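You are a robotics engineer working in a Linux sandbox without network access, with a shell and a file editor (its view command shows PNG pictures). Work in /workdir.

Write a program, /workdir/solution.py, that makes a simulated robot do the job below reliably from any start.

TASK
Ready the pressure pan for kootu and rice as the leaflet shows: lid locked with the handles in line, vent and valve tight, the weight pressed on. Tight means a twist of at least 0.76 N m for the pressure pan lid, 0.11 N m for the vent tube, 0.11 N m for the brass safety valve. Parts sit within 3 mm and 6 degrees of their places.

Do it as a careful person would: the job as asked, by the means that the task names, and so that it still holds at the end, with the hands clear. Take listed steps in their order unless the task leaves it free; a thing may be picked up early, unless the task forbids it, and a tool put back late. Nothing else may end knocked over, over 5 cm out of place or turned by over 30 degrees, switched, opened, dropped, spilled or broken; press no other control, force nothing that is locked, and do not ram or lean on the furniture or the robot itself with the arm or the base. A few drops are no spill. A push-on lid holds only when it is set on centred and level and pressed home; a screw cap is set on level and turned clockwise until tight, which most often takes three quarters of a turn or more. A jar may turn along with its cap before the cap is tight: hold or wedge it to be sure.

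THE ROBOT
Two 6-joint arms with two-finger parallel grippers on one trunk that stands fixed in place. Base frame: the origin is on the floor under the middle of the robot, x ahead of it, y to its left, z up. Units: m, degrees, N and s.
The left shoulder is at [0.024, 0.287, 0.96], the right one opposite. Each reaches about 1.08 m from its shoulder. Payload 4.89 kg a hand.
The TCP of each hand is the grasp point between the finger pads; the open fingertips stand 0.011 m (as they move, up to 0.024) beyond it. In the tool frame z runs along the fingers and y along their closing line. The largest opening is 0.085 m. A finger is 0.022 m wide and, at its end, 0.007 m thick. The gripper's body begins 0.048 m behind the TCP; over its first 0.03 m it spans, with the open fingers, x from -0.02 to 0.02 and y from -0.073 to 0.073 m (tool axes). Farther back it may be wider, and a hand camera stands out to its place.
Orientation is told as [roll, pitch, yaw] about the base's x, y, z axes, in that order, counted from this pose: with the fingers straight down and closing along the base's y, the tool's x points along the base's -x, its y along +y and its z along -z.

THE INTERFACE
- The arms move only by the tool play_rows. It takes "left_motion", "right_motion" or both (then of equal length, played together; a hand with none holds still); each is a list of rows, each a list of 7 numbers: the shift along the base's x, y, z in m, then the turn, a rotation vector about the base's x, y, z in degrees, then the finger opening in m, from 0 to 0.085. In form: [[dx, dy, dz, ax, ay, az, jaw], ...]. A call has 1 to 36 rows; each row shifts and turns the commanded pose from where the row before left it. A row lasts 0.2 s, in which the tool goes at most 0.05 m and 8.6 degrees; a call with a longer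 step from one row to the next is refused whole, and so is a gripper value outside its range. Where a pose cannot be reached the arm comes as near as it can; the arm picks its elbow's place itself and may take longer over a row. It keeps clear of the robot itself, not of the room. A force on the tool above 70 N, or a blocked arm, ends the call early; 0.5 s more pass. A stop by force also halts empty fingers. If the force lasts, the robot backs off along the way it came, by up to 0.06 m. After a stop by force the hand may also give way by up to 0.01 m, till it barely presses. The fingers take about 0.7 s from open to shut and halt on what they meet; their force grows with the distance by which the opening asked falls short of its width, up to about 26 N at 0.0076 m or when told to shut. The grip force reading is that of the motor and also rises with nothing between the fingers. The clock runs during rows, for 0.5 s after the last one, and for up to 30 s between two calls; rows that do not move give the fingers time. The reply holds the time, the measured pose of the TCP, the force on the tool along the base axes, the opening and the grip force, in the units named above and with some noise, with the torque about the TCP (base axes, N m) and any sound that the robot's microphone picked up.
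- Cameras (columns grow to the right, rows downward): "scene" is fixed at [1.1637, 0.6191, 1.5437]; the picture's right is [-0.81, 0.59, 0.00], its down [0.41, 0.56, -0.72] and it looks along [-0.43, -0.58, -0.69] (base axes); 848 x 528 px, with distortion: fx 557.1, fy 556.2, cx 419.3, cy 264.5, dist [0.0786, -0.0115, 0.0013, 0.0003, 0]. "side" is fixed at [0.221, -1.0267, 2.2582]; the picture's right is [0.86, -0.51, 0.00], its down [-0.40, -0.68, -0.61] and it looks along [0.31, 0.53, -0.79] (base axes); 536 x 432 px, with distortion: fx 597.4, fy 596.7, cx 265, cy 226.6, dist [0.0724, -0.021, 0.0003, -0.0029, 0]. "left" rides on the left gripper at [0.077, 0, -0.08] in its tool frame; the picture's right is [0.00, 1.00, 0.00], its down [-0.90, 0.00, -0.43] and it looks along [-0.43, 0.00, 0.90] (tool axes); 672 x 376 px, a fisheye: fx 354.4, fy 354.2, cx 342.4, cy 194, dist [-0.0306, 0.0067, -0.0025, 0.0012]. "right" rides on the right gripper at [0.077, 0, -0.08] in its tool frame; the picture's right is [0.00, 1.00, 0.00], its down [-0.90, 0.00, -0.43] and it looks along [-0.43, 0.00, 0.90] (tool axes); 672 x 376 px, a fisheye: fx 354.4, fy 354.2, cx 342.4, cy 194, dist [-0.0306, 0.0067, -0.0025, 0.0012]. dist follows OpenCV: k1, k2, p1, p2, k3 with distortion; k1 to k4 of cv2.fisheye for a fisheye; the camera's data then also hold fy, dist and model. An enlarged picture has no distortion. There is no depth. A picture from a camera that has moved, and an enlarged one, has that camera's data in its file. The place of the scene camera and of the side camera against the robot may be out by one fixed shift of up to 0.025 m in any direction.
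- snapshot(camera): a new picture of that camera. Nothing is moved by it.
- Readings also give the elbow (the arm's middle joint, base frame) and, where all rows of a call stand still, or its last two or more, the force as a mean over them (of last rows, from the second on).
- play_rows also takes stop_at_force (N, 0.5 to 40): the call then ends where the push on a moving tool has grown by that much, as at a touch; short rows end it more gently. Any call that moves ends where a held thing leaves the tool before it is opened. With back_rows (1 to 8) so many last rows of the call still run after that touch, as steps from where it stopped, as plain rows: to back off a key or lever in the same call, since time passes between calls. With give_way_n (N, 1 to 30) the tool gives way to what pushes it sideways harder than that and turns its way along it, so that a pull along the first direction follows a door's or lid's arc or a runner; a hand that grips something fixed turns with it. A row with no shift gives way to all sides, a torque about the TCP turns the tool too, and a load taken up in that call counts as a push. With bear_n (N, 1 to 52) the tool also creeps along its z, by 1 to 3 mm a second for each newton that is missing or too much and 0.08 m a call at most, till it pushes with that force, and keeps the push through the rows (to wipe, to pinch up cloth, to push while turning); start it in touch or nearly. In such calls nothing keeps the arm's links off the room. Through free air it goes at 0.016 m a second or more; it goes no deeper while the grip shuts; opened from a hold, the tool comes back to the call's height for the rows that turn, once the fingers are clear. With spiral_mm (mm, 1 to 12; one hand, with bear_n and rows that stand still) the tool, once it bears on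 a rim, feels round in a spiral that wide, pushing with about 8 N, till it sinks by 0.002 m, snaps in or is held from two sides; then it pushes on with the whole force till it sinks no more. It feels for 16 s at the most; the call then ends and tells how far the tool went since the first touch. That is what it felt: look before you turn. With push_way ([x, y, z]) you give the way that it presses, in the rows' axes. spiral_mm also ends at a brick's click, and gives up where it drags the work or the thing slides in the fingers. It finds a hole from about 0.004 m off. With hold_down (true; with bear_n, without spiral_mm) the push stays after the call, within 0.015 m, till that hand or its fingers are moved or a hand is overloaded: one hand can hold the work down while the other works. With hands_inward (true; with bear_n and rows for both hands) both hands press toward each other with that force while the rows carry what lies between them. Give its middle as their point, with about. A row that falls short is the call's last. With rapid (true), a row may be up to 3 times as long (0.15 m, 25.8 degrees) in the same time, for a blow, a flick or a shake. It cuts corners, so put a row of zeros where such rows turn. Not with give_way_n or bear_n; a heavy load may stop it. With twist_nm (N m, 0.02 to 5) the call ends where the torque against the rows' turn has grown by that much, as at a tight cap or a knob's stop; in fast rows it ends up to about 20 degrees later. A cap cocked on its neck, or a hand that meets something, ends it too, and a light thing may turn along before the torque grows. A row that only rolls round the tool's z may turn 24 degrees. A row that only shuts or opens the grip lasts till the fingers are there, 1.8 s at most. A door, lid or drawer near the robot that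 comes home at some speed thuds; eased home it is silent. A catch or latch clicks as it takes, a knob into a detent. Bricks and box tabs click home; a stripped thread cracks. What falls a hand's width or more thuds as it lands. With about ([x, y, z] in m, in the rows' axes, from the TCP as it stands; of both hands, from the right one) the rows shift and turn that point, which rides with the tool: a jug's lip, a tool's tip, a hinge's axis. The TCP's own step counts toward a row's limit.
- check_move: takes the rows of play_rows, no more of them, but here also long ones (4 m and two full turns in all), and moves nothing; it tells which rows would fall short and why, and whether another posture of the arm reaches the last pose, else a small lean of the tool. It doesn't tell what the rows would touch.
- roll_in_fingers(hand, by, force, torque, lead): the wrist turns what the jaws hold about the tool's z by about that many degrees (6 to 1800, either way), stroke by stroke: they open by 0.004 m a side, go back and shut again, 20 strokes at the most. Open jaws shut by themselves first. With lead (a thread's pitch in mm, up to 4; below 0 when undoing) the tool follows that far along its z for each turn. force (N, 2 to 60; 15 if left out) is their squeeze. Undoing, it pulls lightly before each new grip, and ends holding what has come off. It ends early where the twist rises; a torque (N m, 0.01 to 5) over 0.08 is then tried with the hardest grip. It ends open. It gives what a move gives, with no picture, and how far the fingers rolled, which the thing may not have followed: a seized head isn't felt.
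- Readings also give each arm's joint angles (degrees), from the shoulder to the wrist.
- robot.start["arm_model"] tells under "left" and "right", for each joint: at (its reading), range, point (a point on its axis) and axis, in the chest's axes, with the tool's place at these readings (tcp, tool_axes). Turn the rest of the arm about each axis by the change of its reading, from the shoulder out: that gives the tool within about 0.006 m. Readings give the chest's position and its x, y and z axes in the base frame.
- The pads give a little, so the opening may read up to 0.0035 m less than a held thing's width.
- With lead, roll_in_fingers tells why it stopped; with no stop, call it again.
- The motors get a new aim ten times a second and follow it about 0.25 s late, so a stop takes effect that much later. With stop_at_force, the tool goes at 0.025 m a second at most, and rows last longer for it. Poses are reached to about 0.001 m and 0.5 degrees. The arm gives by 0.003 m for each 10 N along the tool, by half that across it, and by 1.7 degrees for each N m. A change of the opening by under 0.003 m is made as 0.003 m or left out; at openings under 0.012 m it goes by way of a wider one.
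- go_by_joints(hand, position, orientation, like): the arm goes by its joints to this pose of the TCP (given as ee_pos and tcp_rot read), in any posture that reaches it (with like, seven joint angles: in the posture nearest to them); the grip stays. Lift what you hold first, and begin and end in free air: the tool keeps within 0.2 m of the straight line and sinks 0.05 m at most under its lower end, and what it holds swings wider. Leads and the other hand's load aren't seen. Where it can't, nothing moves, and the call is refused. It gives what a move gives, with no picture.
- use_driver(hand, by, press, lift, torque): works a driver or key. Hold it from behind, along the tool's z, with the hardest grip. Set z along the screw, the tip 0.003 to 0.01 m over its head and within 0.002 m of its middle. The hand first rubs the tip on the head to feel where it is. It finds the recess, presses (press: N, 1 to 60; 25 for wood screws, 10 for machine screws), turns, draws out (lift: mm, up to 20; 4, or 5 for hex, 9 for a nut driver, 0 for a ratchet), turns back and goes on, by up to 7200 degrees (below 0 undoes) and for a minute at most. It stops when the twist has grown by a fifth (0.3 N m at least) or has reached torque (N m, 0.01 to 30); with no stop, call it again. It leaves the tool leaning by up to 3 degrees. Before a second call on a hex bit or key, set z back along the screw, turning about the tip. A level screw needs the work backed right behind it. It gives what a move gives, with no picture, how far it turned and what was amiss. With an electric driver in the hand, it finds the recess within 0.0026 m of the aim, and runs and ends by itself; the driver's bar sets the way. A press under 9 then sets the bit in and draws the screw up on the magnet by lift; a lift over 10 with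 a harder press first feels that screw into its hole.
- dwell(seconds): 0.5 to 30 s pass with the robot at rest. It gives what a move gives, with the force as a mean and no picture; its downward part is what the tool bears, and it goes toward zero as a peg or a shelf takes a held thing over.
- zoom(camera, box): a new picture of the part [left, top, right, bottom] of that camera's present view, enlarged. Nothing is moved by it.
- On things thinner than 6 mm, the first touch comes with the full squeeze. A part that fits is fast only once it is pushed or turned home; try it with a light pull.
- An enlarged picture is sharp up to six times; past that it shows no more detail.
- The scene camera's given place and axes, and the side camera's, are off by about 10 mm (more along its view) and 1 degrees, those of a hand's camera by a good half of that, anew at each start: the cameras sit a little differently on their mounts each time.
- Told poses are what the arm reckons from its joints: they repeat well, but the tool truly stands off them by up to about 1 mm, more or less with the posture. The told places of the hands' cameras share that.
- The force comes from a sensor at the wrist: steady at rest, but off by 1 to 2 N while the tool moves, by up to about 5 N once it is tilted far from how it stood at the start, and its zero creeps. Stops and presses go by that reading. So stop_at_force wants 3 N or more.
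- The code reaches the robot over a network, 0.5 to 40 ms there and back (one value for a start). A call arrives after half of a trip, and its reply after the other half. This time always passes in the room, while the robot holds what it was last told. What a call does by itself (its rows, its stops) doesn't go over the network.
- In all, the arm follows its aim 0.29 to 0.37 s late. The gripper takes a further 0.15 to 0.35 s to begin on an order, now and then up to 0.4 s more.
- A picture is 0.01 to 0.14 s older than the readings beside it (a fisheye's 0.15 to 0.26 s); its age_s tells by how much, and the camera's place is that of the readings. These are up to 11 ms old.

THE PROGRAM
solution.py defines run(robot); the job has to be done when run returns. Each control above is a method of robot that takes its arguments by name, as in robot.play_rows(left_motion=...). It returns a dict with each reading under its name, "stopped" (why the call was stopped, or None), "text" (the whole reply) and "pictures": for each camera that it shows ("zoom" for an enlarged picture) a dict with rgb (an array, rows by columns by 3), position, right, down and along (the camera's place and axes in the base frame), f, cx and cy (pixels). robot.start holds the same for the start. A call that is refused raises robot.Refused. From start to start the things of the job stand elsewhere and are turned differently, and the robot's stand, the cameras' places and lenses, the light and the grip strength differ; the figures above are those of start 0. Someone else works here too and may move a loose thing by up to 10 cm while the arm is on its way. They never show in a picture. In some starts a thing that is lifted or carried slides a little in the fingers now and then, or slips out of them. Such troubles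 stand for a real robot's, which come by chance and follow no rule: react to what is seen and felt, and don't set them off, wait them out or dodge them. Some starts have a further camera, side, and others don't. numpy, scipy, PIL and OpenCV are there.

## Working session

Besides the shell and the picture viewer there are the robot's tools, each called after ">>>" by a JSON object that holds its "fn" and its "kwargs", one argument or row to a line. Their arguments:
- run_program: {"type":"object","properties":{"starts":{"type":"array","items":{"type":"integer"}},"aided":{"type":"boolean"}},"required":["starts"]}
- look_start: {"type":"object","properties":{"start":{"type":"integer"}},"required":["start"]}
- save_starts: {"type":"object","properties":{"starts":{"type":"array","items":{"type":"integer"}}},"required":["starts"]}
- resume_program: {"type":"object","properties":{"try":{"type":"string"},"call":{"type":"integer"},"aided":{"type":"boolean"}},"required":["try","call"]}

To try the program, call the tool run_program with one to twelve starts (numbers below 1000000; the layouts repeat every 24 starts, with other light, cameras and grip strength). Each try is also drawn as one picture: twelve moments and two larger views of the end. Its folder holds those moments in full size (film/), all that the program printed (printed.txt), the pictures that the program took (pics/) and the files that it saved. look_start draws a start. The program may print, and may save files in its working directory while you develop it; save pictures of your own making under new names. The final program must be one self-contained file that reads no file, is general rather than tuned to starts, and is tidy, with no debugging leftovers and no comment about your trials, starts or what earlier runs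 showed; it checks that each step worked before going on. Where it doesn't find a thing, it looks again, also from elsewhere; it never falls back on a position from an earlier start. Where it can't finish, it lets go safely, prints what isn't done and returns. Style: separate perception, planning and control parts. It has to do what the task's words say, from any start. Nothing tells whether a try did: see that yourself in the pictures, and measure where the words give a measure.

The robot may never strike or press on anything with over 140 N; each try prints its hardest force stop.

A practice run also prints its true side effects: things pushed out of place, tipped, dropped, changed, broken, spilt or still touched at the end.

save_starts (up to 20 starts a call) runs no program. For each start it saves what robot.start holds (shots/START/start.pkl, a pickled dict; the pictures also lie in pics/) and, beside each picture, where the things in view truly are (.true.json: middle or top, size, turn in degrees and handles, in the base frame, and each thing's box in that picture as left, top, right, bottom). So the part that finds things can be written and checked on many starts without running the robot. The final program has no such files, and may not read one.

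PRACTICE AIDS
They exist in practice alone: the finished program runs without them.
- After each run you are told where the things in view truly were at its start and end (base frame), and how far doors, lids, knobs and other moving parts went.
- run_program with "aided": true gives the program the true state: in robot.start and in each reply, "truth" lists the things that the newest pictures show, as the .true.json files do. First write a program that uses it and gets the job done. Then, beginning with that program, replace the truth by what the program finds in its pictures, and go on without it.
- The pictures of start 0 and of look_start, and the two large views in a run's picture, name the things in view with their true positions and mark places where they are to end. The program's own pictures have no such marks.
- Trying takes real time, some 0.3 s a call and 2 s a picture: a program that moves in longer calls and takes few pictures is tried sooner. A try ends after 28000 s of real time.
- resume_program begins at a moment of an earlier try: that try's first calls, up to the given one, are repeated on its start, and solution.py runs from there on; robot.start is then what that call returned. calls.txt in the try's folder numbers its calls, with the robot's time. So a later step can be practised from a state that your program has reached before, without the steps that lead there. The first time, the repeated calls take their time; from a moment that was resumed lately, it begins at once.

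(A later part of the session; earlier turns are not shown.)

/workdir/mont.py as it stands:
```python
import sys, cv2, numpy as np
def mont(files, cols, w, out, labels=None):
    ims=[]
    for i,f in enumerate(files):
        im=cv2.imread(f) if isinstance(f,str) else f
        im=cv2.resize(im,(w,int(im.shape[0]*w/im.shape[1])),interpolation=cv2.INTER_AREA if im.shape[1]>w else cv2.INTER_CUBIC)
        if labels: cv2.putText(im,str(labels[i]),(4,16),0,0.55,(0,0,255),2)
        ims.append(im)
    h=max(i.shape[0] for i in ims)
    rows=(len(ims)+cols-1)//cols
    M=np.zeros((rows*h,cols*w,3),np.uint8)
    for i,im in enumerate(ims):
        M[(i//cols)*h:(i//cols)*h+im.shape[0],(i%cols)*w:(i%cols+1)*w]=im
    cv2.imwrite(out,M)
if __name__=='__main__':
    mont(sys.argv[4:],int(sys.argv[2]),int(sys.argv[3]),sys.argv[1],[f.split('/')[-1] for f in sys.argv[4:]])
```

```bash
cd /workdir && sed -n 270,520p src/6_task.py; cat dev/hook.py build.py lg.sh dev/ed.py
```

```text
        pose = self.stack[shape] = pan.inverse() @ levelled(shape, fit.pose)
        return max(norm(pose.p[:2]) / TOLERANCE * (shape in (TRIVET, RICE)),
                   apart(pose, self.support_of(shape)) / TOLERANCE,
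                   (pose.p[2] - STACK[shape]) / TOLERANCE, fit.pose.tilt / 2.0,
                   abs(wrap(pose.yaw, 180)) / ANGLE_TOLERANCE * (shape is TRIVET))

    def put_in_pan(self, shape):
        hand = self.right
        if shape not in self.placed:
            if shape in self.taken:
                self.draw_pan()
            self.pick(hand, shape)
            self.lower_into_pan(shape)
        for allowed in (0.7, 0.75, 0.85, 1.0):
            if self.look_into_pan(shape) < allowed:
                return
            if shape is RICE:
                self.nudge_rice()
            else:
                self.lift_from_pan(shape)
                self.lower_into_pan(shape)
        raise Trouble(f"the {shape.name} does not sit in its place")

    def lower_into_pan(self, shape):
        """An inner pan goes in far side first: the hand is too wide to follow it straight down."""
        hand = self.right
        self.move(hand, self.seat_in_pan(shape).at_height(TABLE_Z + PAN.height + 0.018)
                  @ hand.load.inverse())
        view = hand.look()
        self.see_load(hand, view)
        self.see_pan(view)
        seat = self.seat_in_pan(shape)
        if shape is RICE:
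            tool = dipped(seat, 13.0, 0.016) @ hand.load.inverse()
            hand.go(tool.raised(PAN.height))
            if hand.lower_to(tool.raised(0.009), 5):
                raise Trouble("the rice pan caught on its way down")
            hand.lower_to(tool, 3, 0.0015)
        elif shape is CABBAGE:
            self.set_down(hand, dipped(seat, 2.0, 0.0), 0.007, 5.5)
        else:
            self.set_down(hand, seat, 0.007)
        self.leave(hand, seat)
        out = hand.pose.at_height(TABLE_Z + 0.16)
        hand.go(hand.pose @ Pose(-UP * 0.02), out, hand_pose(out.p, upright(out).yaw), stride=0.015)

    def lift_from_pan(self, shape):
        hand, grip, seat = self.right, GRIPS[shape], self.seat_in_pan(shape)
        pose = level_pose(self.known[shape].p, self.known[shape].yaw if shape.period else seat.yaw)
        pose = pose.shifted(room_in_pan(self.known[PAN], pose @ grip.tool))
        self.move(hand, (pose @ grip.tool).at_height(TABLE_Z + 0.16), grip.release)
        self.take(hand, shape, pose)

    def nudge_rice(self):
        """Push the rice pan to its seat with the shut fingers, from inside its wall."""
        hand, rice = self.right, self.known[RICE]
        miss = (self.seat_in_pan(RICE).p - levelled(RICE, rice).p) * [1, 1, 0]
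        tool, way = nudging_pose(rice, unit(miss))
        self.move(hand, tool.at_height(TABLE_Z + 0.16), 0.0)
        if not hand.lower_to(tool):
            hand.feel(unit(miss) * way + miss, 9, 0.001)
            hand.go(tool, stride=0.005)
        hand.go(tool.at_height(TABLE_Z + 0.16), stride=0.015)

    # ---- the lid ---------------------------------------------------------------------

    def put_lid(self):
        hand = self.left
        if LID not in self.placed:
            pan = self.see_pan(self.find(hand, PAN)[0])
            self.pick(hand, LID)
            seat = pan @ level_pose(UP * LID_FOOT, 30)
            self.move(hand, seat.raised(0.022) @ hand.load.inverse())
            self.see_load(hand, hand.look())
            self.set_down(hand, seat)
            self.placed.add(LID)
            self.known[LID] = seat
            hand.swivel(seat.p, -10, bear_n=10)
            self.leave(hand, hand.pose @ hand.load)
            hand.rise(0.03)
        self.see_lid()

    def see_lid(self, yaw=0.0):
        hand, guess = self.left, self.known[LID]
        fit = locate(self.view_of(hand, LID, guess, yaw), LID, guess, 0.006, 25, UPRIGHT)
        if not fit.good or fit.pose.p[2] > TABLE_Z + LID_FOOT + 0.004:
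            raise Trouble("the lid is not seen down on the pan")
        self.known[LID] = levelled(LID, fit.pose).at_height(TABLE_Z + LID_FOOT)
        return self.known[LID]

    def lock_lid(self):
        hand, grip, lid = self.left, LID_HANDLE_GRIP, self.see_lid()
        tool = lid @ grip.tool
        self.move(hand, tool.raised(grip.hover), grip.opening)
        if hand.lower_to(tool):
            raise Trouble("the fingers met something on the way to the lid's handle")
        hand.rest(3)
        free_force, turned = hand.force, 0.0
        hand.shut(LID, lid, grip.width)
        hand.swivel(lid.p, -max(0.0, wrap(lid.yaw - self.known[PAN].yaw) - 2))
        twists = [0.0]
        while np.mean(twists[-2:]) < LID_TWIST:
            if twists[-1] < LID_TWIST:
                turned += 0.6
                if turned > 10 or hand.swivel(lid.p, -0.6):
                    raise Trouble("the lid does not come tight")
            else:
                hand.rest(3)
            twists.append(hand.twist_about(lid.p, free_force))
        self.known[LID] = hand.pose @ hand.load
        hand.open(grip.release)
        hand.rise(grip.hover)
        between = wrap(self.see_lid(WORK_YAW).yaw - self.known[PAN].yaw)
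        if abs(between) > ANGLE_TOLERANCE:
            raise Trouble("the handles are not in line")
        print(f"The lid is locked with {np.mean(twists[-2:]):.2f} N m, {between:.1f} degrees off the line.")

    # ---- the fittings on the lid -----------------------------------------------------

    def measure(self, shape, guess):
        """The pose of a fitting on the lid, from two views with the empty left hand."""
        hand = self.left
        above = self.view_of(hand, shape, guess, WORK_YAW)
        first = locate(above, shape, guess, 0.005, 30, UPRIGHT).pose.at_height(guess.p[2])
        middle = first @ shape.pivot
        self.move_near(hand, viewing_pose(middle, 0.165, WORK_YAW, ahead=33))
        aslant = self.look_at_grip(hand, shape, first)
        fit = max((refine([above, aslant], shape, first.raised(z), UPRIGHT, 0.001 / aslant.pixel_size(middle))
                   for z in (0.0, 0.003, 0.006)), key=lambda fit: fit.edges)
        if not fit.good:
            self.placed.discard(shape)
            raise Trouble(f"the {shape.name} is not seen on the lid")
        self.known[shape] = level_pose(fit.pose.p, WORK_YAW)
        return self.known[shape]

    def slip_over(self, shape, top, depth):
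        """Lower a small part over the top of a stud or tube, by that depth at most."""
        hand = self.left
        self.pick(hand, shape)
        for spiral in (2, 3, 4):
            self.move(hand, top.raised(0.018) @ hand.load.inverse())
            self.see_load(hand, self.look_at_grip(hand, shape, hand.pose @ hand.load))
            tool = top @ hand.load.inverse()
            entered = tool.p[2] - 0.003
            hand.go(tool.raised(0.003), stride=0.01)
            hand.settle(tool)
            hand.lower_to(tool.p[2] - depth, 3, max(0.001, depth / 15))
            if hand.pose.p[2] > entered:
                hand.rest(5, bear_n=5, spiral_mm=spiral)
            if hand.pose.p[2] < entered:
                return self.leave(hand, hand.pose @ hand.load)
            hand.rise(0.012)
        raise Trouble(f"the {shape.name} does not go on")

    def put_washer(self, washer, stud):
        hand = self.left
        if washer not in self.placed:
            seat = self.measure(stud, self.known[LID] @ Pose(SEATS[stud]))
            self.slip_over(washer, seat.raised(stud.height), 0.006)
            hand.rise(0.03)
        seat = self.known[stud]
        fit = locate(self.view_of(hand, washer, seat, WORK_YAW), washer, seat, 0.004, 0, LOOSE)
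        if not fit.good or apart(fit.pose, seat) > 0.002:
            self.placed.discard(washer)
            raise Trouble(f"the {washer.name} does not lie around its stud")

    def screw_on(self, nut, stud):
        hand, grip, seat = self.left, GRIPS[nut], self.known[stud]
        if nut in self.placed:
            self.move(hand, (self.known[nut] @ grip.tool).raised(grip.hover), grip.release, but=nut)
            if hand.lower_to(self.known[nut] @ grip.tool):
                raise Trouble(f"the fingers met something on the way to the {nut.name}")
            hand.call("roll_in_fingers", hand=hand.side, by=-240, force=30, lead=-THREAD_LEAD)
        else:
            self.slip_over(nut, seat.raised(stud.height), 0.008)
            hand.settle(seat)
        reply = hand.call("roll_in_fingers", hand=hand.side, by=1800, force=30, torque=NUT_TWIST,
                          lead=THREAD_LEAD)
        hand.rise(nut.height + 0.01)
        gap = self.measure(nut, seat.raised(0.002)).p[2] - seat.p[2] - 0.002
        if "torque" not in str(reply["stopped"]) or gap > TOLERANCE:
            raise Trouble(f"the {nut.name} does not come tight")
        print(f"The {nut.name} is down on its washer and holds {NUT_TWIST} N m.")

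    def put_weight(self):
        hand, vent = self.left, self.known[VENT]
        seat = vent.raised(WEIGHT_FOOT)
        if WEIGHT not in self.placed:
            hand.heard = ""
            self.slip_over(WEIGHT, vent.raised(VENT.height), 0.028)
        tool = hand_pose(seat.p + UP * (WEIGHT.height + fingertip(0)), WORK_YAW)
        self.move(hand, tool.raised(0.02))
        hand.open(0.0)
        hand.touch_down(0.023)
        for push in (10, 20, 30, 40, 51):
            if "snap" not in hand.heard:
                hand.rest(7, bear_n=push)
        home = "snap" in hand.heard or hand.pose.p[2] < tool.p[2] + 0.0007
        hand.rise(0.03)
        if not home:
            raise Trouble("the weight does not snap on")

    # ---- when a step fails -----------------------------------------------------------

    def recover(self, hand):
        """Empty a hand and get it clear after a mishap, so that the step can be tried afresh."""
        if hand.holds in GRIPS and hand.holds not in self.placed:
            try:
                hand.rise(0.03)
                return self.put_back(hand)
            except Trouble as trouble:
                print(f"Trouble: {trouble}.")
                if hand.holds:
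                    hand.lower_to(TABLE_Z)
        if hand.jaw == 0:
            hand.open(min(0.085, max(hand.width + 0.009, 0.0125)))
        hand.rise(0.04)

    def attempt(self, hand, step, tries=5):
        for left in reversed(range(tries)):
            try:
                return step()
            except Trouble as trouble:
                print(f"Trouble: {trouble}.")
                self.recover(hand)
                if not left:
                    raise

    def stand_down(self):
        """Let go of everything safely and take the hands away."""
        actions = [lambda hand=hand: self.recover(hand) for hand in (self.left, self.right)
                   if hand.holds in GRIPS]
        for action in (*actions, self.return_pan):
            try:
                action()
            except (Trouble, self.robot.Refused) as trouble:
                print(f"Trouble: {trouble}.")


def run(robot):
    job = Job(robot)
    steps = job.steps()
    for done, (_, hand, step) in enumerate(steps):
        try:
            job.attempt(hand, step)
        except (Trouble, robot.Refused) as trouble:
            job.stand_down()
            print(f"Stopped, since {trouble}. Not done: {'; '.join(s[0] for s in steps[done:])}.")
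            return
    print("The pressure pan is ready.")


# ---------------------------------------------------------------- DEV HOOK
import pickle, time, sys, base64, traceback
np.set_printoptions(precision=1, suppress=True, linewidth=220)
NAMES = {'pressure pan': PAN, 'lifting trivet': TRIVET, 'rice pan': RICE, 'cabbage pan': CABBAGE, 'flat pan cover': COVER,
         'pressure pan lid': LID, 'red washer': RED_WASHER, 'black washer': BLACK_WASHER, 'vent tube': VENT,
         'brass safety valve': VALVE, 'small whistle weight': WEIGHT}
SHAPES = {k: v for k, v in list(globals().items()) if isinstance(v, Shape)}
KEY = {v: k for k, v in SHAPES.items()}
class D:
    calls = 0; pics = 0; truth = {}; fits = []; depth = 0; states = {}; lines = []; clock = 0; events = []
def log(*a):
    D.lines.append(f'[{D.calls} {D.clock:.0f}s] ' + ' '.join(str(x) for x in a))
def true_pose(shape):
    t = D.truth.get(shape)
    if not t: return None
    z = t['foot_top_z'][0] if t.get('tilt', 0) < 1 else t['centre'][2] - shape.height / 2
    return level_pose(vec(*t['centre'][:2], z) - turn_z(t['yaw']) @ vec({PAN: .0666, LID: .0645}.get(shape, 0), 0, 0), t['yaw'])
class Spy:
    def __init__(s, robot):
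        s.robot = robot; s.start = robot.start; s.Refused = robot.Refused; s.note(robot.start)
    def note(s, r):
        D.clock = r.get('clock', D.clock); out = []
        for t in r.get('truth') or []:
            sh = NAMES.get(t['name'])
            if sh:
                o = D.truth.get(sh); D.truth[sh] = t
                if o and (o['centre'] != t['centre'] or o['yaw'] != t['yaw'] or o.get('tilt') != t.get('tilt')):
                    out.append(f"{KEY[sh]}{true_pose(sh).p * 1000} y{t['yaw']:.0f} t{t.get('tilt')}")
        return ' '.join(out)
    def __getattr__(s, name):
        def f(**k):
            r = getattr(s.robot, name)(**k); D.calls += 1; moved = s.note(r)
            if name in ('zoom', 'snapshot'):
                D.pics += 1
                for key, p in r['pictures'].items(): p['file'] = '%03d_%s' % (D.pics, key)
                if moved: log('   ', moved)
                return r
            h = k.get('hand') or ('left' if 'left_motion' in k else 'right')
            if h + '_ee_pos' not in r: return r
            ex = {a[:40]: str(v)[:150] for a, v in r.items() if not a.startswith(('stopped in', 'left_', 'right_', 'chest', 'text', 'clock', 'truth', 'pictures', 'arm_model', 'left joints', 'right joints')) and v is not None}
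            if 'as was asked' in ex.get('stopped', ''): ex['stopped'] = 'touch'
            fr = sys._getframe(); st = []
            while fr:
                st.append(fr.f_code.co_name); fr = fr.f_back
            st = [x for x in st if x not in ('f', 'call', 'play', 'rest', 'feel')][:2]
            opts = {a: v for a, v in k.items() if 'motion' not in a and a not in ('about', 'hand')}
            log(h[0].upper(), '<'.join(st), opts or '', np.array(r[h + '_ee_pos']) * 1000, np.array(r[h + '_tcp_rot']), 'w%.1f' % (r[h + '_grip_width'] * 1000),
                'F', np.array(r.get(h + '_mean force', r[h + '_force'])), 'T', r[h + '_wrist_torque'], ex or '', '=>' if moved else '', moved)
            return r
        return f
def spy_fit(fn, kind):
    def g(views, shape, guess, *a, **k):
        D.depth += 1; t0 = time.time()
        try: fit = fn(views, shape, guess, *a, **k)
        finally: D.depth -= 1
        if D.depth == 0:
            vs = views if isinstance(views, list) else [views]
            for f in (fit[:2] if isinstance(fit, list) else [fit]):
                t = true_pose(shape)
                g0 = guess if isinstance(guess, Pose) else f.pose
                D.fits.append(dict(kind=kind, shape=KEY[shape], guess=(g0.p, g0.R), args=[x for x in a if not isinstance(x, Pose)], pose=(f.pose.p, f.pose.R), truth=t and (t.p, t.R), e=f.edges, c=f.colours,
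                                   who=sys._getframe(1).f_code.co_name,
                                   views=[dict(pic={q: w for q, w in v.picture.items() if q != 'rgb'}, camera=(v.camera.p, v.camera.R), tool=(v.tool.p, v.tool.R), opening=v.opening,
                                               blocked=np.packbits(v.blocked)) for v in vs]))
                log(f'   #{len(D.fits) - 1} {kind} {KEY[shape]}', vs[-1].picture.get('file'), f.pose.p * 1000, 'y%.1f t%.1f e%.2f c%.2f' % (f.pose.yaw, f.pose.tilt, f.edges, f.colours),
                    'dg', (f.pose.p - g0.p) * 1000, ('err %s %.1f' % ((f.pose.p - t.p) * 1000, wrap(f.pose.yaw - t.yaw, shape.period or 1e-9))) if t else '', '%.1fs' % (time.time() - t0))
        return fit
    return g
for _n in SPIED:
    globals()[_n] = spy_fit(globals()[_n], _n)
_cal = calibrate
def calibrate(*a):
    r = _cal(*a); log('   CAL', r[0].p * 1000, np.round(turn_vector(r[0].R), 2).tolist(), r[1].p * 1000, 'misfit %.2f' % (r[2] * 1000)); return r
def freeze(x):
    if isinstance(x, Shape): return ('S', KEY[x])
    if isinstance(x, Pose): return ('P', x.p, x.R)
    if isinstance(x, dict): return ('D', [(freeze(k), freeze(v)) for k, v in x.items()])
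    if isinstance(x, set): return ('T', [freeze(v) for v in x])
    return ('V', x)
def thaw(x):
    return {'S': lambda: SHAPES[x[1]], 'P': lambda: Pose(x[1], x[2]), 'D': lambda: {thaw(k): thaw(v) for k, v in x[1]},
            'T': lambda: {thaw(v) for v in x[1]}, 'V': lambda: x[1]}[x[0]]()
_attempt, _steps, _run, _print = Job.attempt, Job.steps, run, print
def print(*a):
    log('!!!', *a); D.events.append(f'{D.step}@{D.calls}: ' + ' '.join(map(str, a))[:110])
class Enough(Exception): pass
def attempt(self, *a, **k):
    D.step += 1
    D.states[D.step] = (D.calls, [{k: freeze(v) for k, v in vars(o).items() if k not in ('robot', 'left', 'right', 'lens', 'mount')} for o in (self, self.left, self.right)])
    if D.step >= STOP: raise Enough()
    log('==== STEP', D.step, _steps(self)[D.step][0]); return _attempt(self, *a, **({'tries': TRIES} if TRIES else {}))
def steps(self):
    D.step = -1
    if RESUME:
        for o, st in zip((self, self.left, self.right), pickle.loads(base64.b64decode(RESUME[1]))):
            vars(o).update({k: thaw(v) for k, v in st.items()})
        D.step = RESUME[0] - 1
        return _steps(self)[RESUME[0]:]
    return _steps(self)
Job.attempt, Job.steps = attempt, steps
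def run(robot):
    t0 = time.time()
    if RESUME: D.calls = RESUME[2]
    try: _run(Spy(robot))
    except Enough: pass
    except Exception: log(traceback.format_exc()); D.events.append(traceback.format_exc()[-700:])
    open('log.txt', 'w').write('\n'.join(D.lines) + '\n'); pickle.dump(dict(fits=D.fits, states=D.states), open('dev.pkl', 'wb'))
    _print('\n'.join(D.events[-8:]), f'| calls {D.calls} pics {D.pics} {time.time() - t0:.0f}s')
#!/usr/bin/env python3
"""build.py [final] [stop=N] [tries=N] [resume=RUN:STEP]"""
import sys,glob,pickle,base64
o=dict(a.split('=') if '=' in a else (a,1) for a in sys.argv[1:])
s=''.join(open(f).read().rstrip('\n')+'\n\n\n' for f in sorted(glob.glob('/workdir/src/*.py'))).rstrip('\n')+'\n'
if 'final' not in o:
    res=None
    if 'resume' in o:
        r,k=o['resume'].split(':'); a,_,b=r.partition('.'); d=sorted(glob.glob(f'/workdir/runs/{int(a):03d}_start{b or "*"}'))[0]
        c,st=pickle.load(open(d+'/dev.pkl','rb'))['states'][int(k)]; res=(int(k),base64.b64encode(pickle.dumps(st)).decode(),c); print('resume',d.split('/')[-1],'call',c)
    s+=f"\nSPIED=[n for n in ('locate','refine','candidates','held_pose','pair') if n in globals()]; STOP={o.get('stop',99)}; TRIES={o.get('tries',0)}; RESUME={res!r}\n"+open('/workdir/dev/hook.py').read()
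open('/workdir/solution.py','w').write(s); compile(s,'s','exec')
#!/bin/bash
# lg.sh RUN [fromstep] [tostep]  : compact log
a=${1%%.*}; b=${1#*.}; [ "$a" = "$1" ] && b="*"; d=$(ls -d runs/$(printf %03d $a)_start$b | head -1)
awk -v a=${2:-0} -v b=${3:-${2:-99}} '/==== STEP/{s=$5} s>=a && s<=b' $d/log.txt | { [ -z "$ALL" ] && grep -v -e candidates -e 'go<move' || cat; } | sed -E 's/ +/ /g; s/\[ /[/g; s/ \]/]/g; s/\. / /g; s/\.\]/]/g; s/stop_at_force/sf/; s/'"'"'//g' | { [ -z "$TQ" ] && sed -E 's/ T \[[^]]*\]//' || cat; }
def sub(p,a,b,new):
    s=open(p).read(); i=s.index(a); j=s.index(b,i+1) if b else len(s); open(p,'w').write(s[:i]+new+s[j:])
def rep(p,a,b):
    s=open(p).read(); assert a in s,a; open(p,'w').write(s.replace(a,b))
G,S,P,PL,C,T=['/workdir/src/'+x+'.py' for x in ('1_geometry','2_shapes','3_perception','4_planning','5_control','6_task')]
H='/workdir/dev/hook.py'
```

```bash
cd /workdir; ls runs | tail -12; ./lg.sh 16.6 3 3 | cut -c1-230
```

```text
012_start4
013_start4
014_start4
015_start12
015_start23
015_start4
016_start0
016_start1
016_start12
016_start23
016_start3
016_start6
[48 114s] ==== STEP 3 the rice pan on the trivet
[50 121s] #28 locate RICE 018_zoom [700 -380 743.6] y-0.0 t0.1 e0.92 c0.93 dg [-5.5 -1.2 -0.4] err [-1 0 -0.4] 0.0 0.7s
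[52 124s] #29 refine RICE 019_right [700.2 -380 743.4] y0.0 t0.1 e0.86 c0.93 dg [0.1 -0 -0.2] err [-0.8 -0 -0.6] 0.0 0.1s
[53 126s] R lower_to<take {sf: 4.0} [700.3 -445.5 798.7] [-0.1 0.3 -0.1] w22.0 F [-0.2 0.1 0.4] 
[54 128s] R shut<take [701.1 -444.8 798.7] [0 0.3 0] w3.5 F [-0.6 0.5 0.8] => RICE[702 -381 744] y-93 t0
[55 130s] R go<rise [701 -445.4 822.9] [-0.2 0.1 -0.1] w3.8 F [0.3 -0.1 -2.9] => RICE[702 -382 766] y-93 t2
[57 135s] #30 held_pose RICE 020_right [816.5 45.8 863.9] y2.3 t2.4 e0.76 c0.90 dg [2.7 -0.9 -6.6] err [0.5 -0.2 -2.1] 0.0 3.1s
[57 135s] #31 locate PAN 020_right [813.6 46.9 739.8] y-177.5 t0.0 e0.82 c0.47 dg [0 -0.4 -0.2] err [-0.9 -1.6 -0.2] -0.5 0.2s
[58 140s] R go<lower_into_pan [814.7 -8.5 950.3] [-10.5 0.5 2.3] w3.5 F [0.3 0.1 -3.2] => RICE[814 47 880] y-94 t13
[59 145s] R lower_to<lower_into_pan {sf: 5} [814.3 -7.4 847.1] [-10.4 0.5 2.3] w3.5 F [0.4 -0.4 -2.9] => RICE[813 48 777] y-94 t13
[60 147s] R lower_to<lower_into_pan {sf: 3} [814.7 -8.3 838.8] [-10.4 0.5 2.3] w3.5 F [0 0.7 -3.2] => RICE[814 47 768] y-94 t13
[61 148s] R open<leave [814.8 -8.2 838.9] [-10.4 0.5 2.3] w12.9 F [0.4 0.1 -0.8] => RICE[815 46 752] y-93 t0
[62 151s] R go<lower_into_pan [814.4 -8 900.6] [0 -0.1 2.4] w12.9 F [0.4 0.2 0.4] 
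[64 154s] #32 locate PAN 021_zoom [813.6 47.3 740.1] y-177.6 t0.0 e0.86 c0.86 dg [0 0.5 0.1] err [-0.9 -1.2 0.1] -0.6 1.1s
[64 154s] #33 locate PAN 021_zoom [813.6 47.3 740.1] y-177.6 t0.0 e0.87 c0.86 dg [-0 0 0] err [-0.9 -1.2 0.1] -0.6 0.3s
[64 154s] #34 locate RICE 021_zoom [812.4 45.7 756.6] y2.4 t2.0 e0.63 c0.77 dg [-1.4 -1.2 4.6] err [-2.6 -0.3 4.6] 0.0 0.1s
[66 164s] R lower_to<nudge_rice {sf: 4.0} [817 84.5 815.4] [0.2 -14 85] w0.0 F [0.3 0.1 1.1] 
[67 166s] R nudge_rice<put_in_pan {sf: 9} [818.4 92.4 814.8] [0.2 -13.9 85] w0.0 F [-0.3 -0.9 0.1] 
[68 168s] R go<nudge_rice [816.2 85.1 816.1] [0.1 -14 85.5] w0.0 F [0.2 0.1 0.8] 
[69 170s] R go<nudge_rice [816.8 84.6 899.8] [-0.4 -14.2 85.1] w0.0 F [-0.5 0.1 -0.2] 
[71 175s] #35 locate PAN 022_zoom [813.5 47.3 740.2] y-177.6 t0.0 e0.85 c0.79 dg [-0.2 0 0.2] err [-1 -1.2 0.2] -0.6 0.9s
[71 175s] #36 locate PAN 022_zoom [813.4 47.3 740.3] y-177.6 t0.0 e0.85 c0.79 dg [-0 0 0.1] err [-1.1 -1.2 0.3] -0.6 0.3s
[71 175s] #37 locate RICE 022_zoom [813.2 44.1 754.2] y2.4 t1.4 e0.63 c0.73 dg [-0.4 -2.7 2.2] err [-1.8 -1.9 2.2] -0.0 0.1s
[73 185s] R lower_to<nudge_rice {sf: 4.0} [808.2 84.3 813.8] [-0.2 14 -82.1] w0.0 F [-0.7 0.3 0.6] 
[74 187s] R nudge_rice<put_in_pan {sf: 9} [807.9 92.6 813.5] [-0.2 13.9 -82.1] w0.0 F [-0.3 -2 0.8] => RICE[815 47 752] y-93 t0
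[75 189s] R go<nudge_rice [807.7 84.5 813.4] [-0.2 14 -82.1] w0.0 F [-0.6 -0.2 0.9] 
[76 191s] R go<nudge_rice [808 84.6 899.7] [0.4 14.1 -81.4] w0.0 F [-0.6 0.1 0.5] 
[78 196s] #38 locate PAN 023_zoom [813.5 47.2 740.2] y-177.6 t0.0 e0.87 c0.86 dg [-0 -0.1 0.2] err [-1.1 -1.3 0.2] -0.6 1.4s
[78 196s] #39 locate PAN 023_zoom [813.4 47.2 740.2] y-177.6 t0.0 e0.88 c0.86 dg [-0 0 0] err [-1.1 -1.3 0.2] -0.6 0.5s
[78 196s] #40 locate RICE 023_zoom [817.2 45.6 749.2] y2.4 t3.3 e0.65 c0.81 dg [3.6 -1.2 -2.8] err [2.2 -1.4 -2.8] 0.0 0.2s
[81 206s] R lower_to<nudge_rice {sf: 4.0} [778.8 62.5 808.4] [-0.2 13.9 -24.5] w0.0 F [-1.3 0.2 0.6] 
[82 208s] R nudge_rice<put_in_pan {sf: 9} [772.2 65.9 808.9] [-0.2 13.9 -24.5] w0.0 F [-0.3 -0.2 -0.2] 
[83 210s] R go<nudge_rice [779.3 62.3 807.7] [0.2 14.2 -24.9] w0.0 F [-0.8 0.2 0.3] 
[84 213s] R go<nudge_rice [777.7 62.9 900.7] [-0.1 13.8 -24.5] w0.0 F [-0.2 0.1 0.3] 
[87 216s] #41 locate PAN 024_zoom [813.7 47.2 740.2] y-177.6 t0.0 e0.85 c0.86 dg [0.2 -0 0.2] err [-0.8 -1.3 0.2] -0.6 1.0s
[87 216s] #42 locate PAN 024_zoom [813.6 47.2 740.3] y-177.6 t0.0 e0.84 c0.86 dg [-0 -0 0.1] err [-0.9 -1.3 0.3] -0.6 0.3s
[87 216s] #43 locate RICE 024_zoom [817.2 45.6 749.2] y2.4 t3.0 e0.62 c0.85 dg [3.4 -1.1 -2.8] err [2.2 -1.4 -2.8] -0.0 0.2s
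[90 226s] R lower_to<nudge_rice {sf: 4.0} [779.1 64 808.6] [0 14.1 -26.2] w0.0 F [-0.7 0 0.3] 
[91 228s] R nudge_rice<put_in_pan {sf: 9} [773.1 67.2 809.2] [0 14 -26.2] w0.0 F [-0.8 0.1 -0.3] 
[92 230s] R go<nudge_rice [779.7 64.5 808.2] [0 14 -26.7] w0.0 F [-1 0.1 0.4] 
[93 232s] R go<nudge_rice [779.7 63.7 899.7] [0 14 -26.7] w0.0 F [0 0.2 -0.2] 
[93 232s] !!! Trouble: the rice pan does not sit in its place.
[94 234s] R open<recover [779.7 63.7 899.7] [0 14 -26.7] w12.9 F [0.1 0.3 -0.4] 
[95 235s] R go<rise [778.3 63.1 932.8] [0.3 13.8 -26.7] w12.9 F [-0.2 -0.4 0.2] {right hand out of reach, approached as f: row 4 (row 4: joint 3 at its end (1 is at the shoulder); short by 0.007 m and 0.0 degrees)} 
[96 236s] R go<rise [777.4 62.7 936] [0.2 13.9 -26.7] w12.9 F [-0.5 -0.5 0.3] {right hand out of reach, approached as f: row 1 (row 1: joint 3 at its end (1 is at the shoulder); short by 0.004 m and 0.0 degrees)} 
[99 243s] !!! Stopped, since the right hand did not get there (out of reach) Not done: the rice pan on the trivet; the cabbage pan on the rice pan; the cover on the cabbage pan; the left hands camera checked; the pan held by its h
```

```bash
cd /workdir && ./lg.sh 16.1 4 4 | cut -c1-260; cat dev/off.py dev/refit.py dev/held.py dev/rz.py
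```

```text
[68 169s] ==== STEP 4 the cabbage pan on the rice pan
[70 174s] #38 locate CABBAGE 024_zoom [940.4 -298.8 744.1] y0.0 t0.1 e0.95 c0.71 dg [2.3 5.2 0.1] err [1.4 0.2 0.1] -0.0 0.4s
[72 177s] #39 refine CABBAGE 025_right [940.5 -299 743.8] y0.0 t0.1 e0.75 c0.73 dg [0.1 -0.2 -0.3] err [1.5 0 -0.2] -0.0 0.1s
[73 179s] R lower_to<take {sf: 4.0} [940.7 -363.6 799.2] [-0.3 -0.1 0.1] w22.4 F [0.2 0.2 0.6] 
[74 181s] R shut<take [940.7 -363.6 799.4] [-0.3 -0.1 0.2] w4.0 F [-0 -0 0.9] => CABBAGE[940 -300 744] y-90 t0
[75 183s] R go<rise [940.3 -364 823.8] [-0.2 -0.1 0.1] w4.0 F [0 0.2 -2.8] => CABBAGE[940 -300 766] y-90 t2
[77 187s] #40 held_pose CABBAGE 026_right [776.1 -34.9 864.8] y-1.7 t5.4 e0.29 c0.70 dg [-0.2 -3.8 -5.9] err [0.1 3.1 12.8] -0.0 4.2s
[77 187s] !!! Trouble: the cabbage pan is not seen in the fingers.
[78 193s] R go<rise [775.2 -95.7 956] [-0.2 0.1 -1.4] w5.6 F [0.1 0.1 -2.5] => CABBAGE[776 -38 881] y-92 t14
[80 199s] R go<set_down [939.7 -363.1 824.3] [0 -0.1 0.5] w4.8 F [0 0.3 -2.2] => CABBAGE[939 -303 754] y-90 t10
[81 200s] R lower_to<set_down {sf: 5.0} [941.5 -363.5 808.3] [0.1 0 0.5] w4.0 F [0.2 0.2 -1.6] => CABBAGE[941 -300 746] y-90 t2
[82 202s] R lower_to<set_down {sf: 4.0} [940.8 -362.9 804.6] [0 0 0.5] w4.0 F [0.1 -0.1 -1] {stopped: touch} => CABBAGE[940 -299 744] y-90 t0
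[83 204s] R open<put_back [940.8 -362.8 804.7] [0 -0.1 0.5] w22.0 F [-0.1 -0.1 0.4] 
[84 206s] R go<rise [940.8 -362.9 834.3] [0 0 0.5] w22.0 F [-0.1 -0.2 -0] 
[86 210s] #41 locate PAN 027_zoom [774.6 -30.9 741.1] y178.4 t0.1 e0.82 c0.86 dg [0.2 -0.1 1.1] err [-0 0.2 1.1] -0.6 1.0s
[90 219s] #42 locate PAN 029_zoom [774.8 -30.9 741] y178.4 t0.2 e0.84 c0.86 dg [0.2 0 -0.1] err [0.2 0.3 1] -0.6 1.1s
[92 224s] #43 locate PAN 030_right [766.7 -33.7 740.1] y-177.2 t0.2 e0.41 c0.82 dg [-8 -2.8 -0.9] err [-7.9 -2.5 0.1] 3.8 0.2s
[93 228s] R lower_to<hold_pan {sf: 6} [545.9 -24.4 835.1] [-0.4 -70.1 -1] w60.4 F [0.3 0 -1.6] 
[94 230s] R shut<hold_pan [545.8 -24.5 835] [-0.4 -70.1 -1.1] w31.6 F [0.4 0.5 -1.6] => PAN[774.6 -31.3 740] y178 t0 TRIVET[774 -31 745] y-2 t0 RICE[774 -32 752] y-92 t0
[95 232s] R go<slide_pan [532 -34 835.2] [-0.1 -70 -0.7] w31.6 F [4.1 2.3 -1.5] => PAN[760.6 -36 740] y180 t0 TRIVET[760 -37 745] y-1 t0 RICE[761 -37 752] y-91 t0
[96 234s] R open<slide_pan [532 -34.1 835.2] [-0.1 -70 -0.7] w60.4 F [0.8 0.3 -1.6] 
[97 235s] R go<slide_pan [530.7 -34.8 925.1] [-0.1 -70 -1.5] w60.4 F [0.6 0.3 -1.9] 
[99 239s] #44 locate PAN 031_zoom [760.7 -35.5 741] y178.9 t0.1 e0.86 c0.86 dg [0.2 2.1 1] err [0.1 0.5 1] -1.1 1.3s
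[101 244s] #45 locate CABBAGE 032_zoom [940.6 -298.6 744.5] y-0.0 t0.0 e0.95 c0.74 dg [0.1 0.4 0.8] err [0.6 0.4 0.5] 0.0 0.5s
[103 247s] #46 refine CABBAGE 033_right [940.8 -298.7 744.2] y0.0 t0.3 e0.81 c0.75 dg [0.2 -0.2 -0.4] err [0.8 0.3 0.2] 0.0 0.1s
[104 249s] R lower_to<take {sf: 4.0} [941.2 -363.4 799.8] [0.3 -0.1 -0.1] w22.0 F [0 0.2 0.3] 
[105 251s] R shut<take [941.1 -363.4 799.8] [0.2 -0.1 0] w4.0 F [0.1 0.2 0.4] => CABBAGE[941 -299 744] y-91 t0
[106 253s] R go<rise [941 -363.7 824.7] [-0.1 -0.1 -0.1] w4.0 F [-0.1 0 -2.9] => CABBAGE[941 -300 767] y-91 t2
[109 259s] #47 held_pose CABBAGE 034_right [760 -36.2 870.5] y-1.2 t0.6 e0.30 c0.65 dg [-1.3 0.2 0.2] err [-2 6.8 16.5] 0.0 4.5s
[109 259s] !!! Trouble: the cabbage pan is not seen in the fingers.
[110 264s] R go<rise [760.1 -99.2 953.6] [0.6 0.5 -1.1] w5.6 F [0.3 -0.3 -2.7] => PAN[673.6 89 740] y-180 t0 CABBAGE[761 -42 878] y-93 t15
[111 265s] R go<rise [761.3 -101.9 956.4] [0.3 0.1 -1.1] w5.6 F [0.4 0.1 -2.6] => CABBAGE[763 -45 881] y-93 t15
[113 271s] R go<set_down [940.9 -363.8 824.9] [0.5 0 0.3] w5.2 F [0.3 0.2 -2.2] => CABBAGE[941 -304 754] y-92 t10
[114 273s] R lower_to<set_down {sf: 5.0} [941.4 -363.5 808.8] [0.2 0 0.3] w4.0 F [0.5 0.1 -1.9] => CABBAGE[941 -300 746] y-91 t2
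[115 275s] R lower_to<set_down {sf: 4.0} [941.1 -363.1 803.9] [0.4 0.1 0.3] w4.0 F [0.9 0.4 -0.9] {stopped: touch} => CABBAGE[941 -299 744] y-91 t0
[116 276s] R open<put_back [941.1 -363.1 804] [0.4 0.1 0.3] w22.0 F [0.6 0.3 0.4] 
[117 278s] R go<rise [941.1 -363.3 833.6] [0.4 0.1 0.3] w22.0 F [0.2 0.3 0] 
[119 283s] #48 locate PAN 035_zoom [743.1 -53.1 744] y179.3 t0.1 e0.11 c0.45 dg [-17.6 -17.6 3] err [69.5 -142.1 4] -0.7 1.1s
[123 292s] #51 locate PAN 037_zoom [673.4 89.2 742.6] y179.4 t0.2 e0.86 c0.86 dg [-0.3 1 2.6] err [-0.2 0.2 2.6] -0.6 0.6s
[127 303s] #52 locate CABBAGE 039_zoom [940.8 -298.6 744.3] y-0.0 t0.0 e0.94 c0.78 dg [0.3 0.1 0.2] err [-0.2 0.4 0.3] 0.0 0.4s
[129 306s] #53 refine CABBAGE 040_right [941.1 -298.7 744] y0.0 t0.2 e0.79 c0.79 dg [0.2 -0.1 -0.4] err [0.1 0.3 -0] -0.0 0.1s
[130 308s] R lower_to<take {sf: 4.0} [940.5 -363.3 799.2] [0.3 0 0.1] w22.4 F [0.1 -0.2 0.3] 
[131 310s] R shut<take [940.5 -363.4 799.3] [0.3 0 0] w4.0 F [0.2 -0.3 0.6] => CABBAGE[940 -299 744] y-91 t0
[132 312s] R go<rise [940.7 -363.5 823.6] [-0.2 0.1 0.1] w4.0 F [0.1 0.1 -2.8] => CABBAGE[940 -300 766] y-91 t2
[134 317s] #54 held_pose CABBAGE 041_right [674.5 86.3 866.5] y-0.6 t3.4 e0.72 c0.59 dg [0.3 -3 -4.2] err [0.5 -0.7 0.5] -0.0 0.3s
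[134 317s] #55 locate PAN 041_right [673.7 88.5 741.8] y179.3 t0.2 e0.83 c0.47 dg [0.4 -0.7 -0.7] err [0.1 -0.5 1.8] -0.7 0.2s
[135 319s] R go<set_down [673.6 23.6 925.8] [2.2 0.2 -0.6] w4.0 F [0.1 -0.1 -2.7] => CABBAGE[674 88 868] y-92 t1
[136 323s] R lower_to<set_down {sf: 6.5} [673.9 24.1 859.5] [2.2 0.2 -0.6] w4.4 F [-0.2 0 -2.5] => CABBAGE[674 89 801] y-92 t1
[137 326s] R lower_to<set_down {sf: 5.5} [674.2 24 848.7] [2.2 0.1 -0.6] w4.0 F [0.1 -0.3 -1.4] {stopped: touch} => CABBAGE[675 88 791] y-92 t0
[138 328s] R open<leave [674.1 25.2 848.8] [2.3 0.1 -0.5] w12.0 F [0.2 1.6 -0.5] => PAN[673.6 88 740] y180 t0 TRIVET[674 86 745] y-1 t0 RICE[675 86 752] y-90 t0
[139 330s] R go<lower_into_pan [673.6 24.2 899.3] [0.1 0 -0.6] w12.8 F [0.3 -0.1 0.2] => RICE[675 86 752] y-91 t0 CABBAGE[675 87 791] y-93 t0
[141 333s] #56 locate PAN 042_zoom [673.9 88 740.8] y179.1 t0.1 e0.84 c0.86 dg [-0 -0.3 0.8] err [0.3 0 0.8] -0.9 1.0s
[141 333s] #57 locate PAN 042_zoom [673.9 88 741.1] y179.1 t0.1 e0.81 c0.86 dg [0 0 0.3] err [0.3 0 1.1] -0.9 0.3s
[141 333s] #58 locate CABBAGE 042_zoom [675.5 87.5 790.6] y-0.9 t0.3 e0.84 c0.73 dg [0.8 0.2 -0.4] err [0.5 0.5 -0.4] 0.0 0.1s
"""offline tools: from off import *; F=load(run); views(F[i]); overlay(...)"""
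import pickle,glob,sys,time
sys.path.insert(0,'/workdir')
from mont import mont
exec(''.join(open(f).read() for f in sorted(glob.glob('/workdir/src/[1234]_*.py'))))
np.set_printoptions(precision=2,suppress=True,linewidth=200)
def rundir(r):
    a,_,b=str(r).partition('.'); return sorted(glob.glob(f'/workdir/runs/{int(a):03d}_start{b or "*"}'))[0]
def load(r):
    d=rundir(r); F=pickle.load(open(d+'/dev.pkl','rb'))['fits']
    for i,f in enumerate(F):
        f['dir']=d; f['id']=f'{r}#{i}'
        for k in ('guess','pose','truth'): f[k]=f[k] and Pose(*f[k])
    return F
def shape_of(f): return globals()[f['shape']]
import json
_J={}
def picfile(d,pic):
    key=lambda c: np.r_[np.array(c['position'])*1000,np.array(c['right'])*100,c['f'],c['cx'],c['cy']]
    if d not in _J:
        fs=sorted(x for x in glob.glob(d+'/pics/*.json') if 'true' not in x); _J[d]=(fs,np.array([key(json.load(open(x))) for x in fs]))
    fs,K=_J[d]; e=norm(K-key(pic)); ok=[x[:-4]+'png' for x,q in zip(fs,e) if q<e.min()+1e-6]
    return ([x for x in ok if pic.get('file','?') in x] or ok)[-1]
def views(f):
    out=[]
    for v in f['views']:
        pic=dict(v['pic']); pic['rgb']=cv2.imread(picfile(f['dir'],pic))[:,:,::-1].copy()
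        w=View(pic,Pose([0,0,0]),Pose(*v['tool']),v['opening']); w.camera=Pose(*v['camera'])
        w.blocked=np.unpackbits(v['blocked'])[:w.blocked.size].reshape(w.blocked.shape); out.append(w)
    return out
def overlay(v,shape,pose,scale=2,crop=True,gamma=0.75):
    im=cv2.resize(v.picture['rgb'][:,:,::-1],None,fx=scale,fy=scale,interpolation=cv2.INTER_CUBIC)
    im=(255*(im/255.)**gamma).astype(np.uint8)
    P,T,_=v.outline(shape,pose)
    if not len(P): return im
    slack=0.9+0.00012/v.pixel_size(pose.p); _,o,s=v.edge_offsets(P,T,slack); uv=(v.project(P)+.5)*scale-.5
    for q,ok in zip(uv,(abs(o)<slack)&(s>0.9)): cv2.circle(im,tuple(int(round(x*4)) for x in q),6,(0,255,0) if ok else (0,0,255),-1,cv2.LINE_AA,2)
    if crop:
        c=(uv.max(0)+uv.min(0))/2; h=(uv.max(0)-uv.min(0)).max()/2*1.15+10
        im=im[max(0,int(c[1]-h)):int(c[1]+h),max(0,int(c[0]-h)):int(c[0]+h)]
    return im
if __name__=='__main__':
    cols,w=int(sys.argv[1]),int(sys.argv[2]); ims=[];L=[]
    for a in sys.argv[3:]:
        r,ids=a.split(':'); F=load(r)
        for i in ids.split(','):
            f=F[int(i)]
            for v in views(f)[-2:]: ims.append(overlay(v,shape_of(f),f['pose'])); L.append(f"{f['id']} {f['shape']} {f['e']:.2f}")
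    mont(ims,cols,w,'/workdir/tmp/a.png',L)
"""refit.py RUN... : redo logged fits with the present code"""
import sys; sys.path.insert(0,'/workdir/dev')
from off import *
import os
only=os.environ.get('S','').split(',') if os.environ.get('S') else None
for r in sys.argv[1:]:
    for f in load(r):
        if f['kind'] not in('locate','refine') or f['who']=='get_ready' or (only and f['shape'] not in only): continue
        s=shape_of(f); vs=views(f)
        g=(locate(vs[0],s,f['guess'],*f['args']) if f['kind']=='locate' else refine(vs,s,f['guess'],*f['args']))
        print(f['id'],f['who'],f['shape'],'e %.2f>%.2f c%.2f t%.1f'%(f['e'],g.edges,g.colours,g.pose.tilt),np.round((g.pose.p-(f['truth'].p if f['truth'] else 0))*1e3,1))
import sys; sys.path.insert(0,'/workdir/dev')
from off import *
for r in sys.argv[1:]:
    for f in load(r):
        if f['kind']!='held_pose': continue
        s=shape_of(f); v=views(f)[0]; t=time.time()
        g=held_pose(v,s,f['guess'],v.tool@GRIPS[s].pinch,GRIPS[s].sag); mid=vec(0,0,s.height/2)
        print(f['id'],f['shape'],'e %.2f>%.2f t%.1f'%(f['e'],g.edges,g.pose.tilt),'dg',np.round((g.pose.p-f['guess'].p)@v.tool.R*1e3,1),'err',f['truth'] and np.round((g.pose@mid-f['truth']@mid)*1e3,1),'%.1fs'%(time.time()-t))
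"""rz.py SHAPE r0 r1 z0 z1 RUN:i,j ... : edge strength over (r,z) for near / far halves"""
import sys; sys.path.insert(0,'/workdir/dev')
from off import *
def rz(items,r0,r1,z0,z1,x=0,n=110):
    st=max(r1-r0,z1-z0)/n; rs=np.arange(r0,r1,st); zs=np.arange(z1,z0,-st); out=[]
    a=np.radians(np.arange(0,360,5.)); o=np.c_[np.cos(a),np.sin(a),0*a]
    for side in (1,-1):
        acc=np.zeros((len(zs),len(rs))); cnt=acc+1e-6
        for v,pose in items:
            eye=pose.inverse()@v.camera.p-[x,0,0]; oo=o[side*(o@eye-(r0+r1)/2)>0]
            if len(oo)<4: continue
            Pn=pose@(rs[None,:,None,None]*oo+zs[:,None,None,None]*UP+[x,0,0]); T=np.cross(UP,oo)@pose.R.T
            px=v.project(Pn).astype(np.float32); N=v.normals(Pn,T); sh=v.shows(Pn)
            ten=cv2.remap(v.gradients[0],px[...,0].reshape(len(zs),-1),px[...,1].reshape(len(zs),-1),cv2.INTER_LINEAR).reshape(*px.shape[:-1],3)
            s=v.across(ten,N[...,0],N[...,1]); acc+=(s/(s+2)*sh).sum(-1); cnt+=sh.sum(-1)
        m=acc/cnt; im=cv2.applyColorMap((255*np.clip(m/max(m.max(),1e-6),0,1)**2).astype(np.uint8),cv2.COLORMAP_INFERNO); im=cv2.resize(im,None,fx=4,fy=4,interpolation=cv2.INTER_NEAREST)
        from scipy.ndimage import maximum_filter
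        pk=np.argwhere((m==maximum_filter(m,7))&(m>0.2)); pk=sorted(pk,key=lambda q:-m[tuple(q)])[:6]
        print(' near' if side>0 else ' far ',' '.join('(%.2f,%.2f %.2f)'%(rs[j]*1e3,zs[i]*1e3,m[i,j]) for i,j in pk))
        out.append(im)
    return out
```

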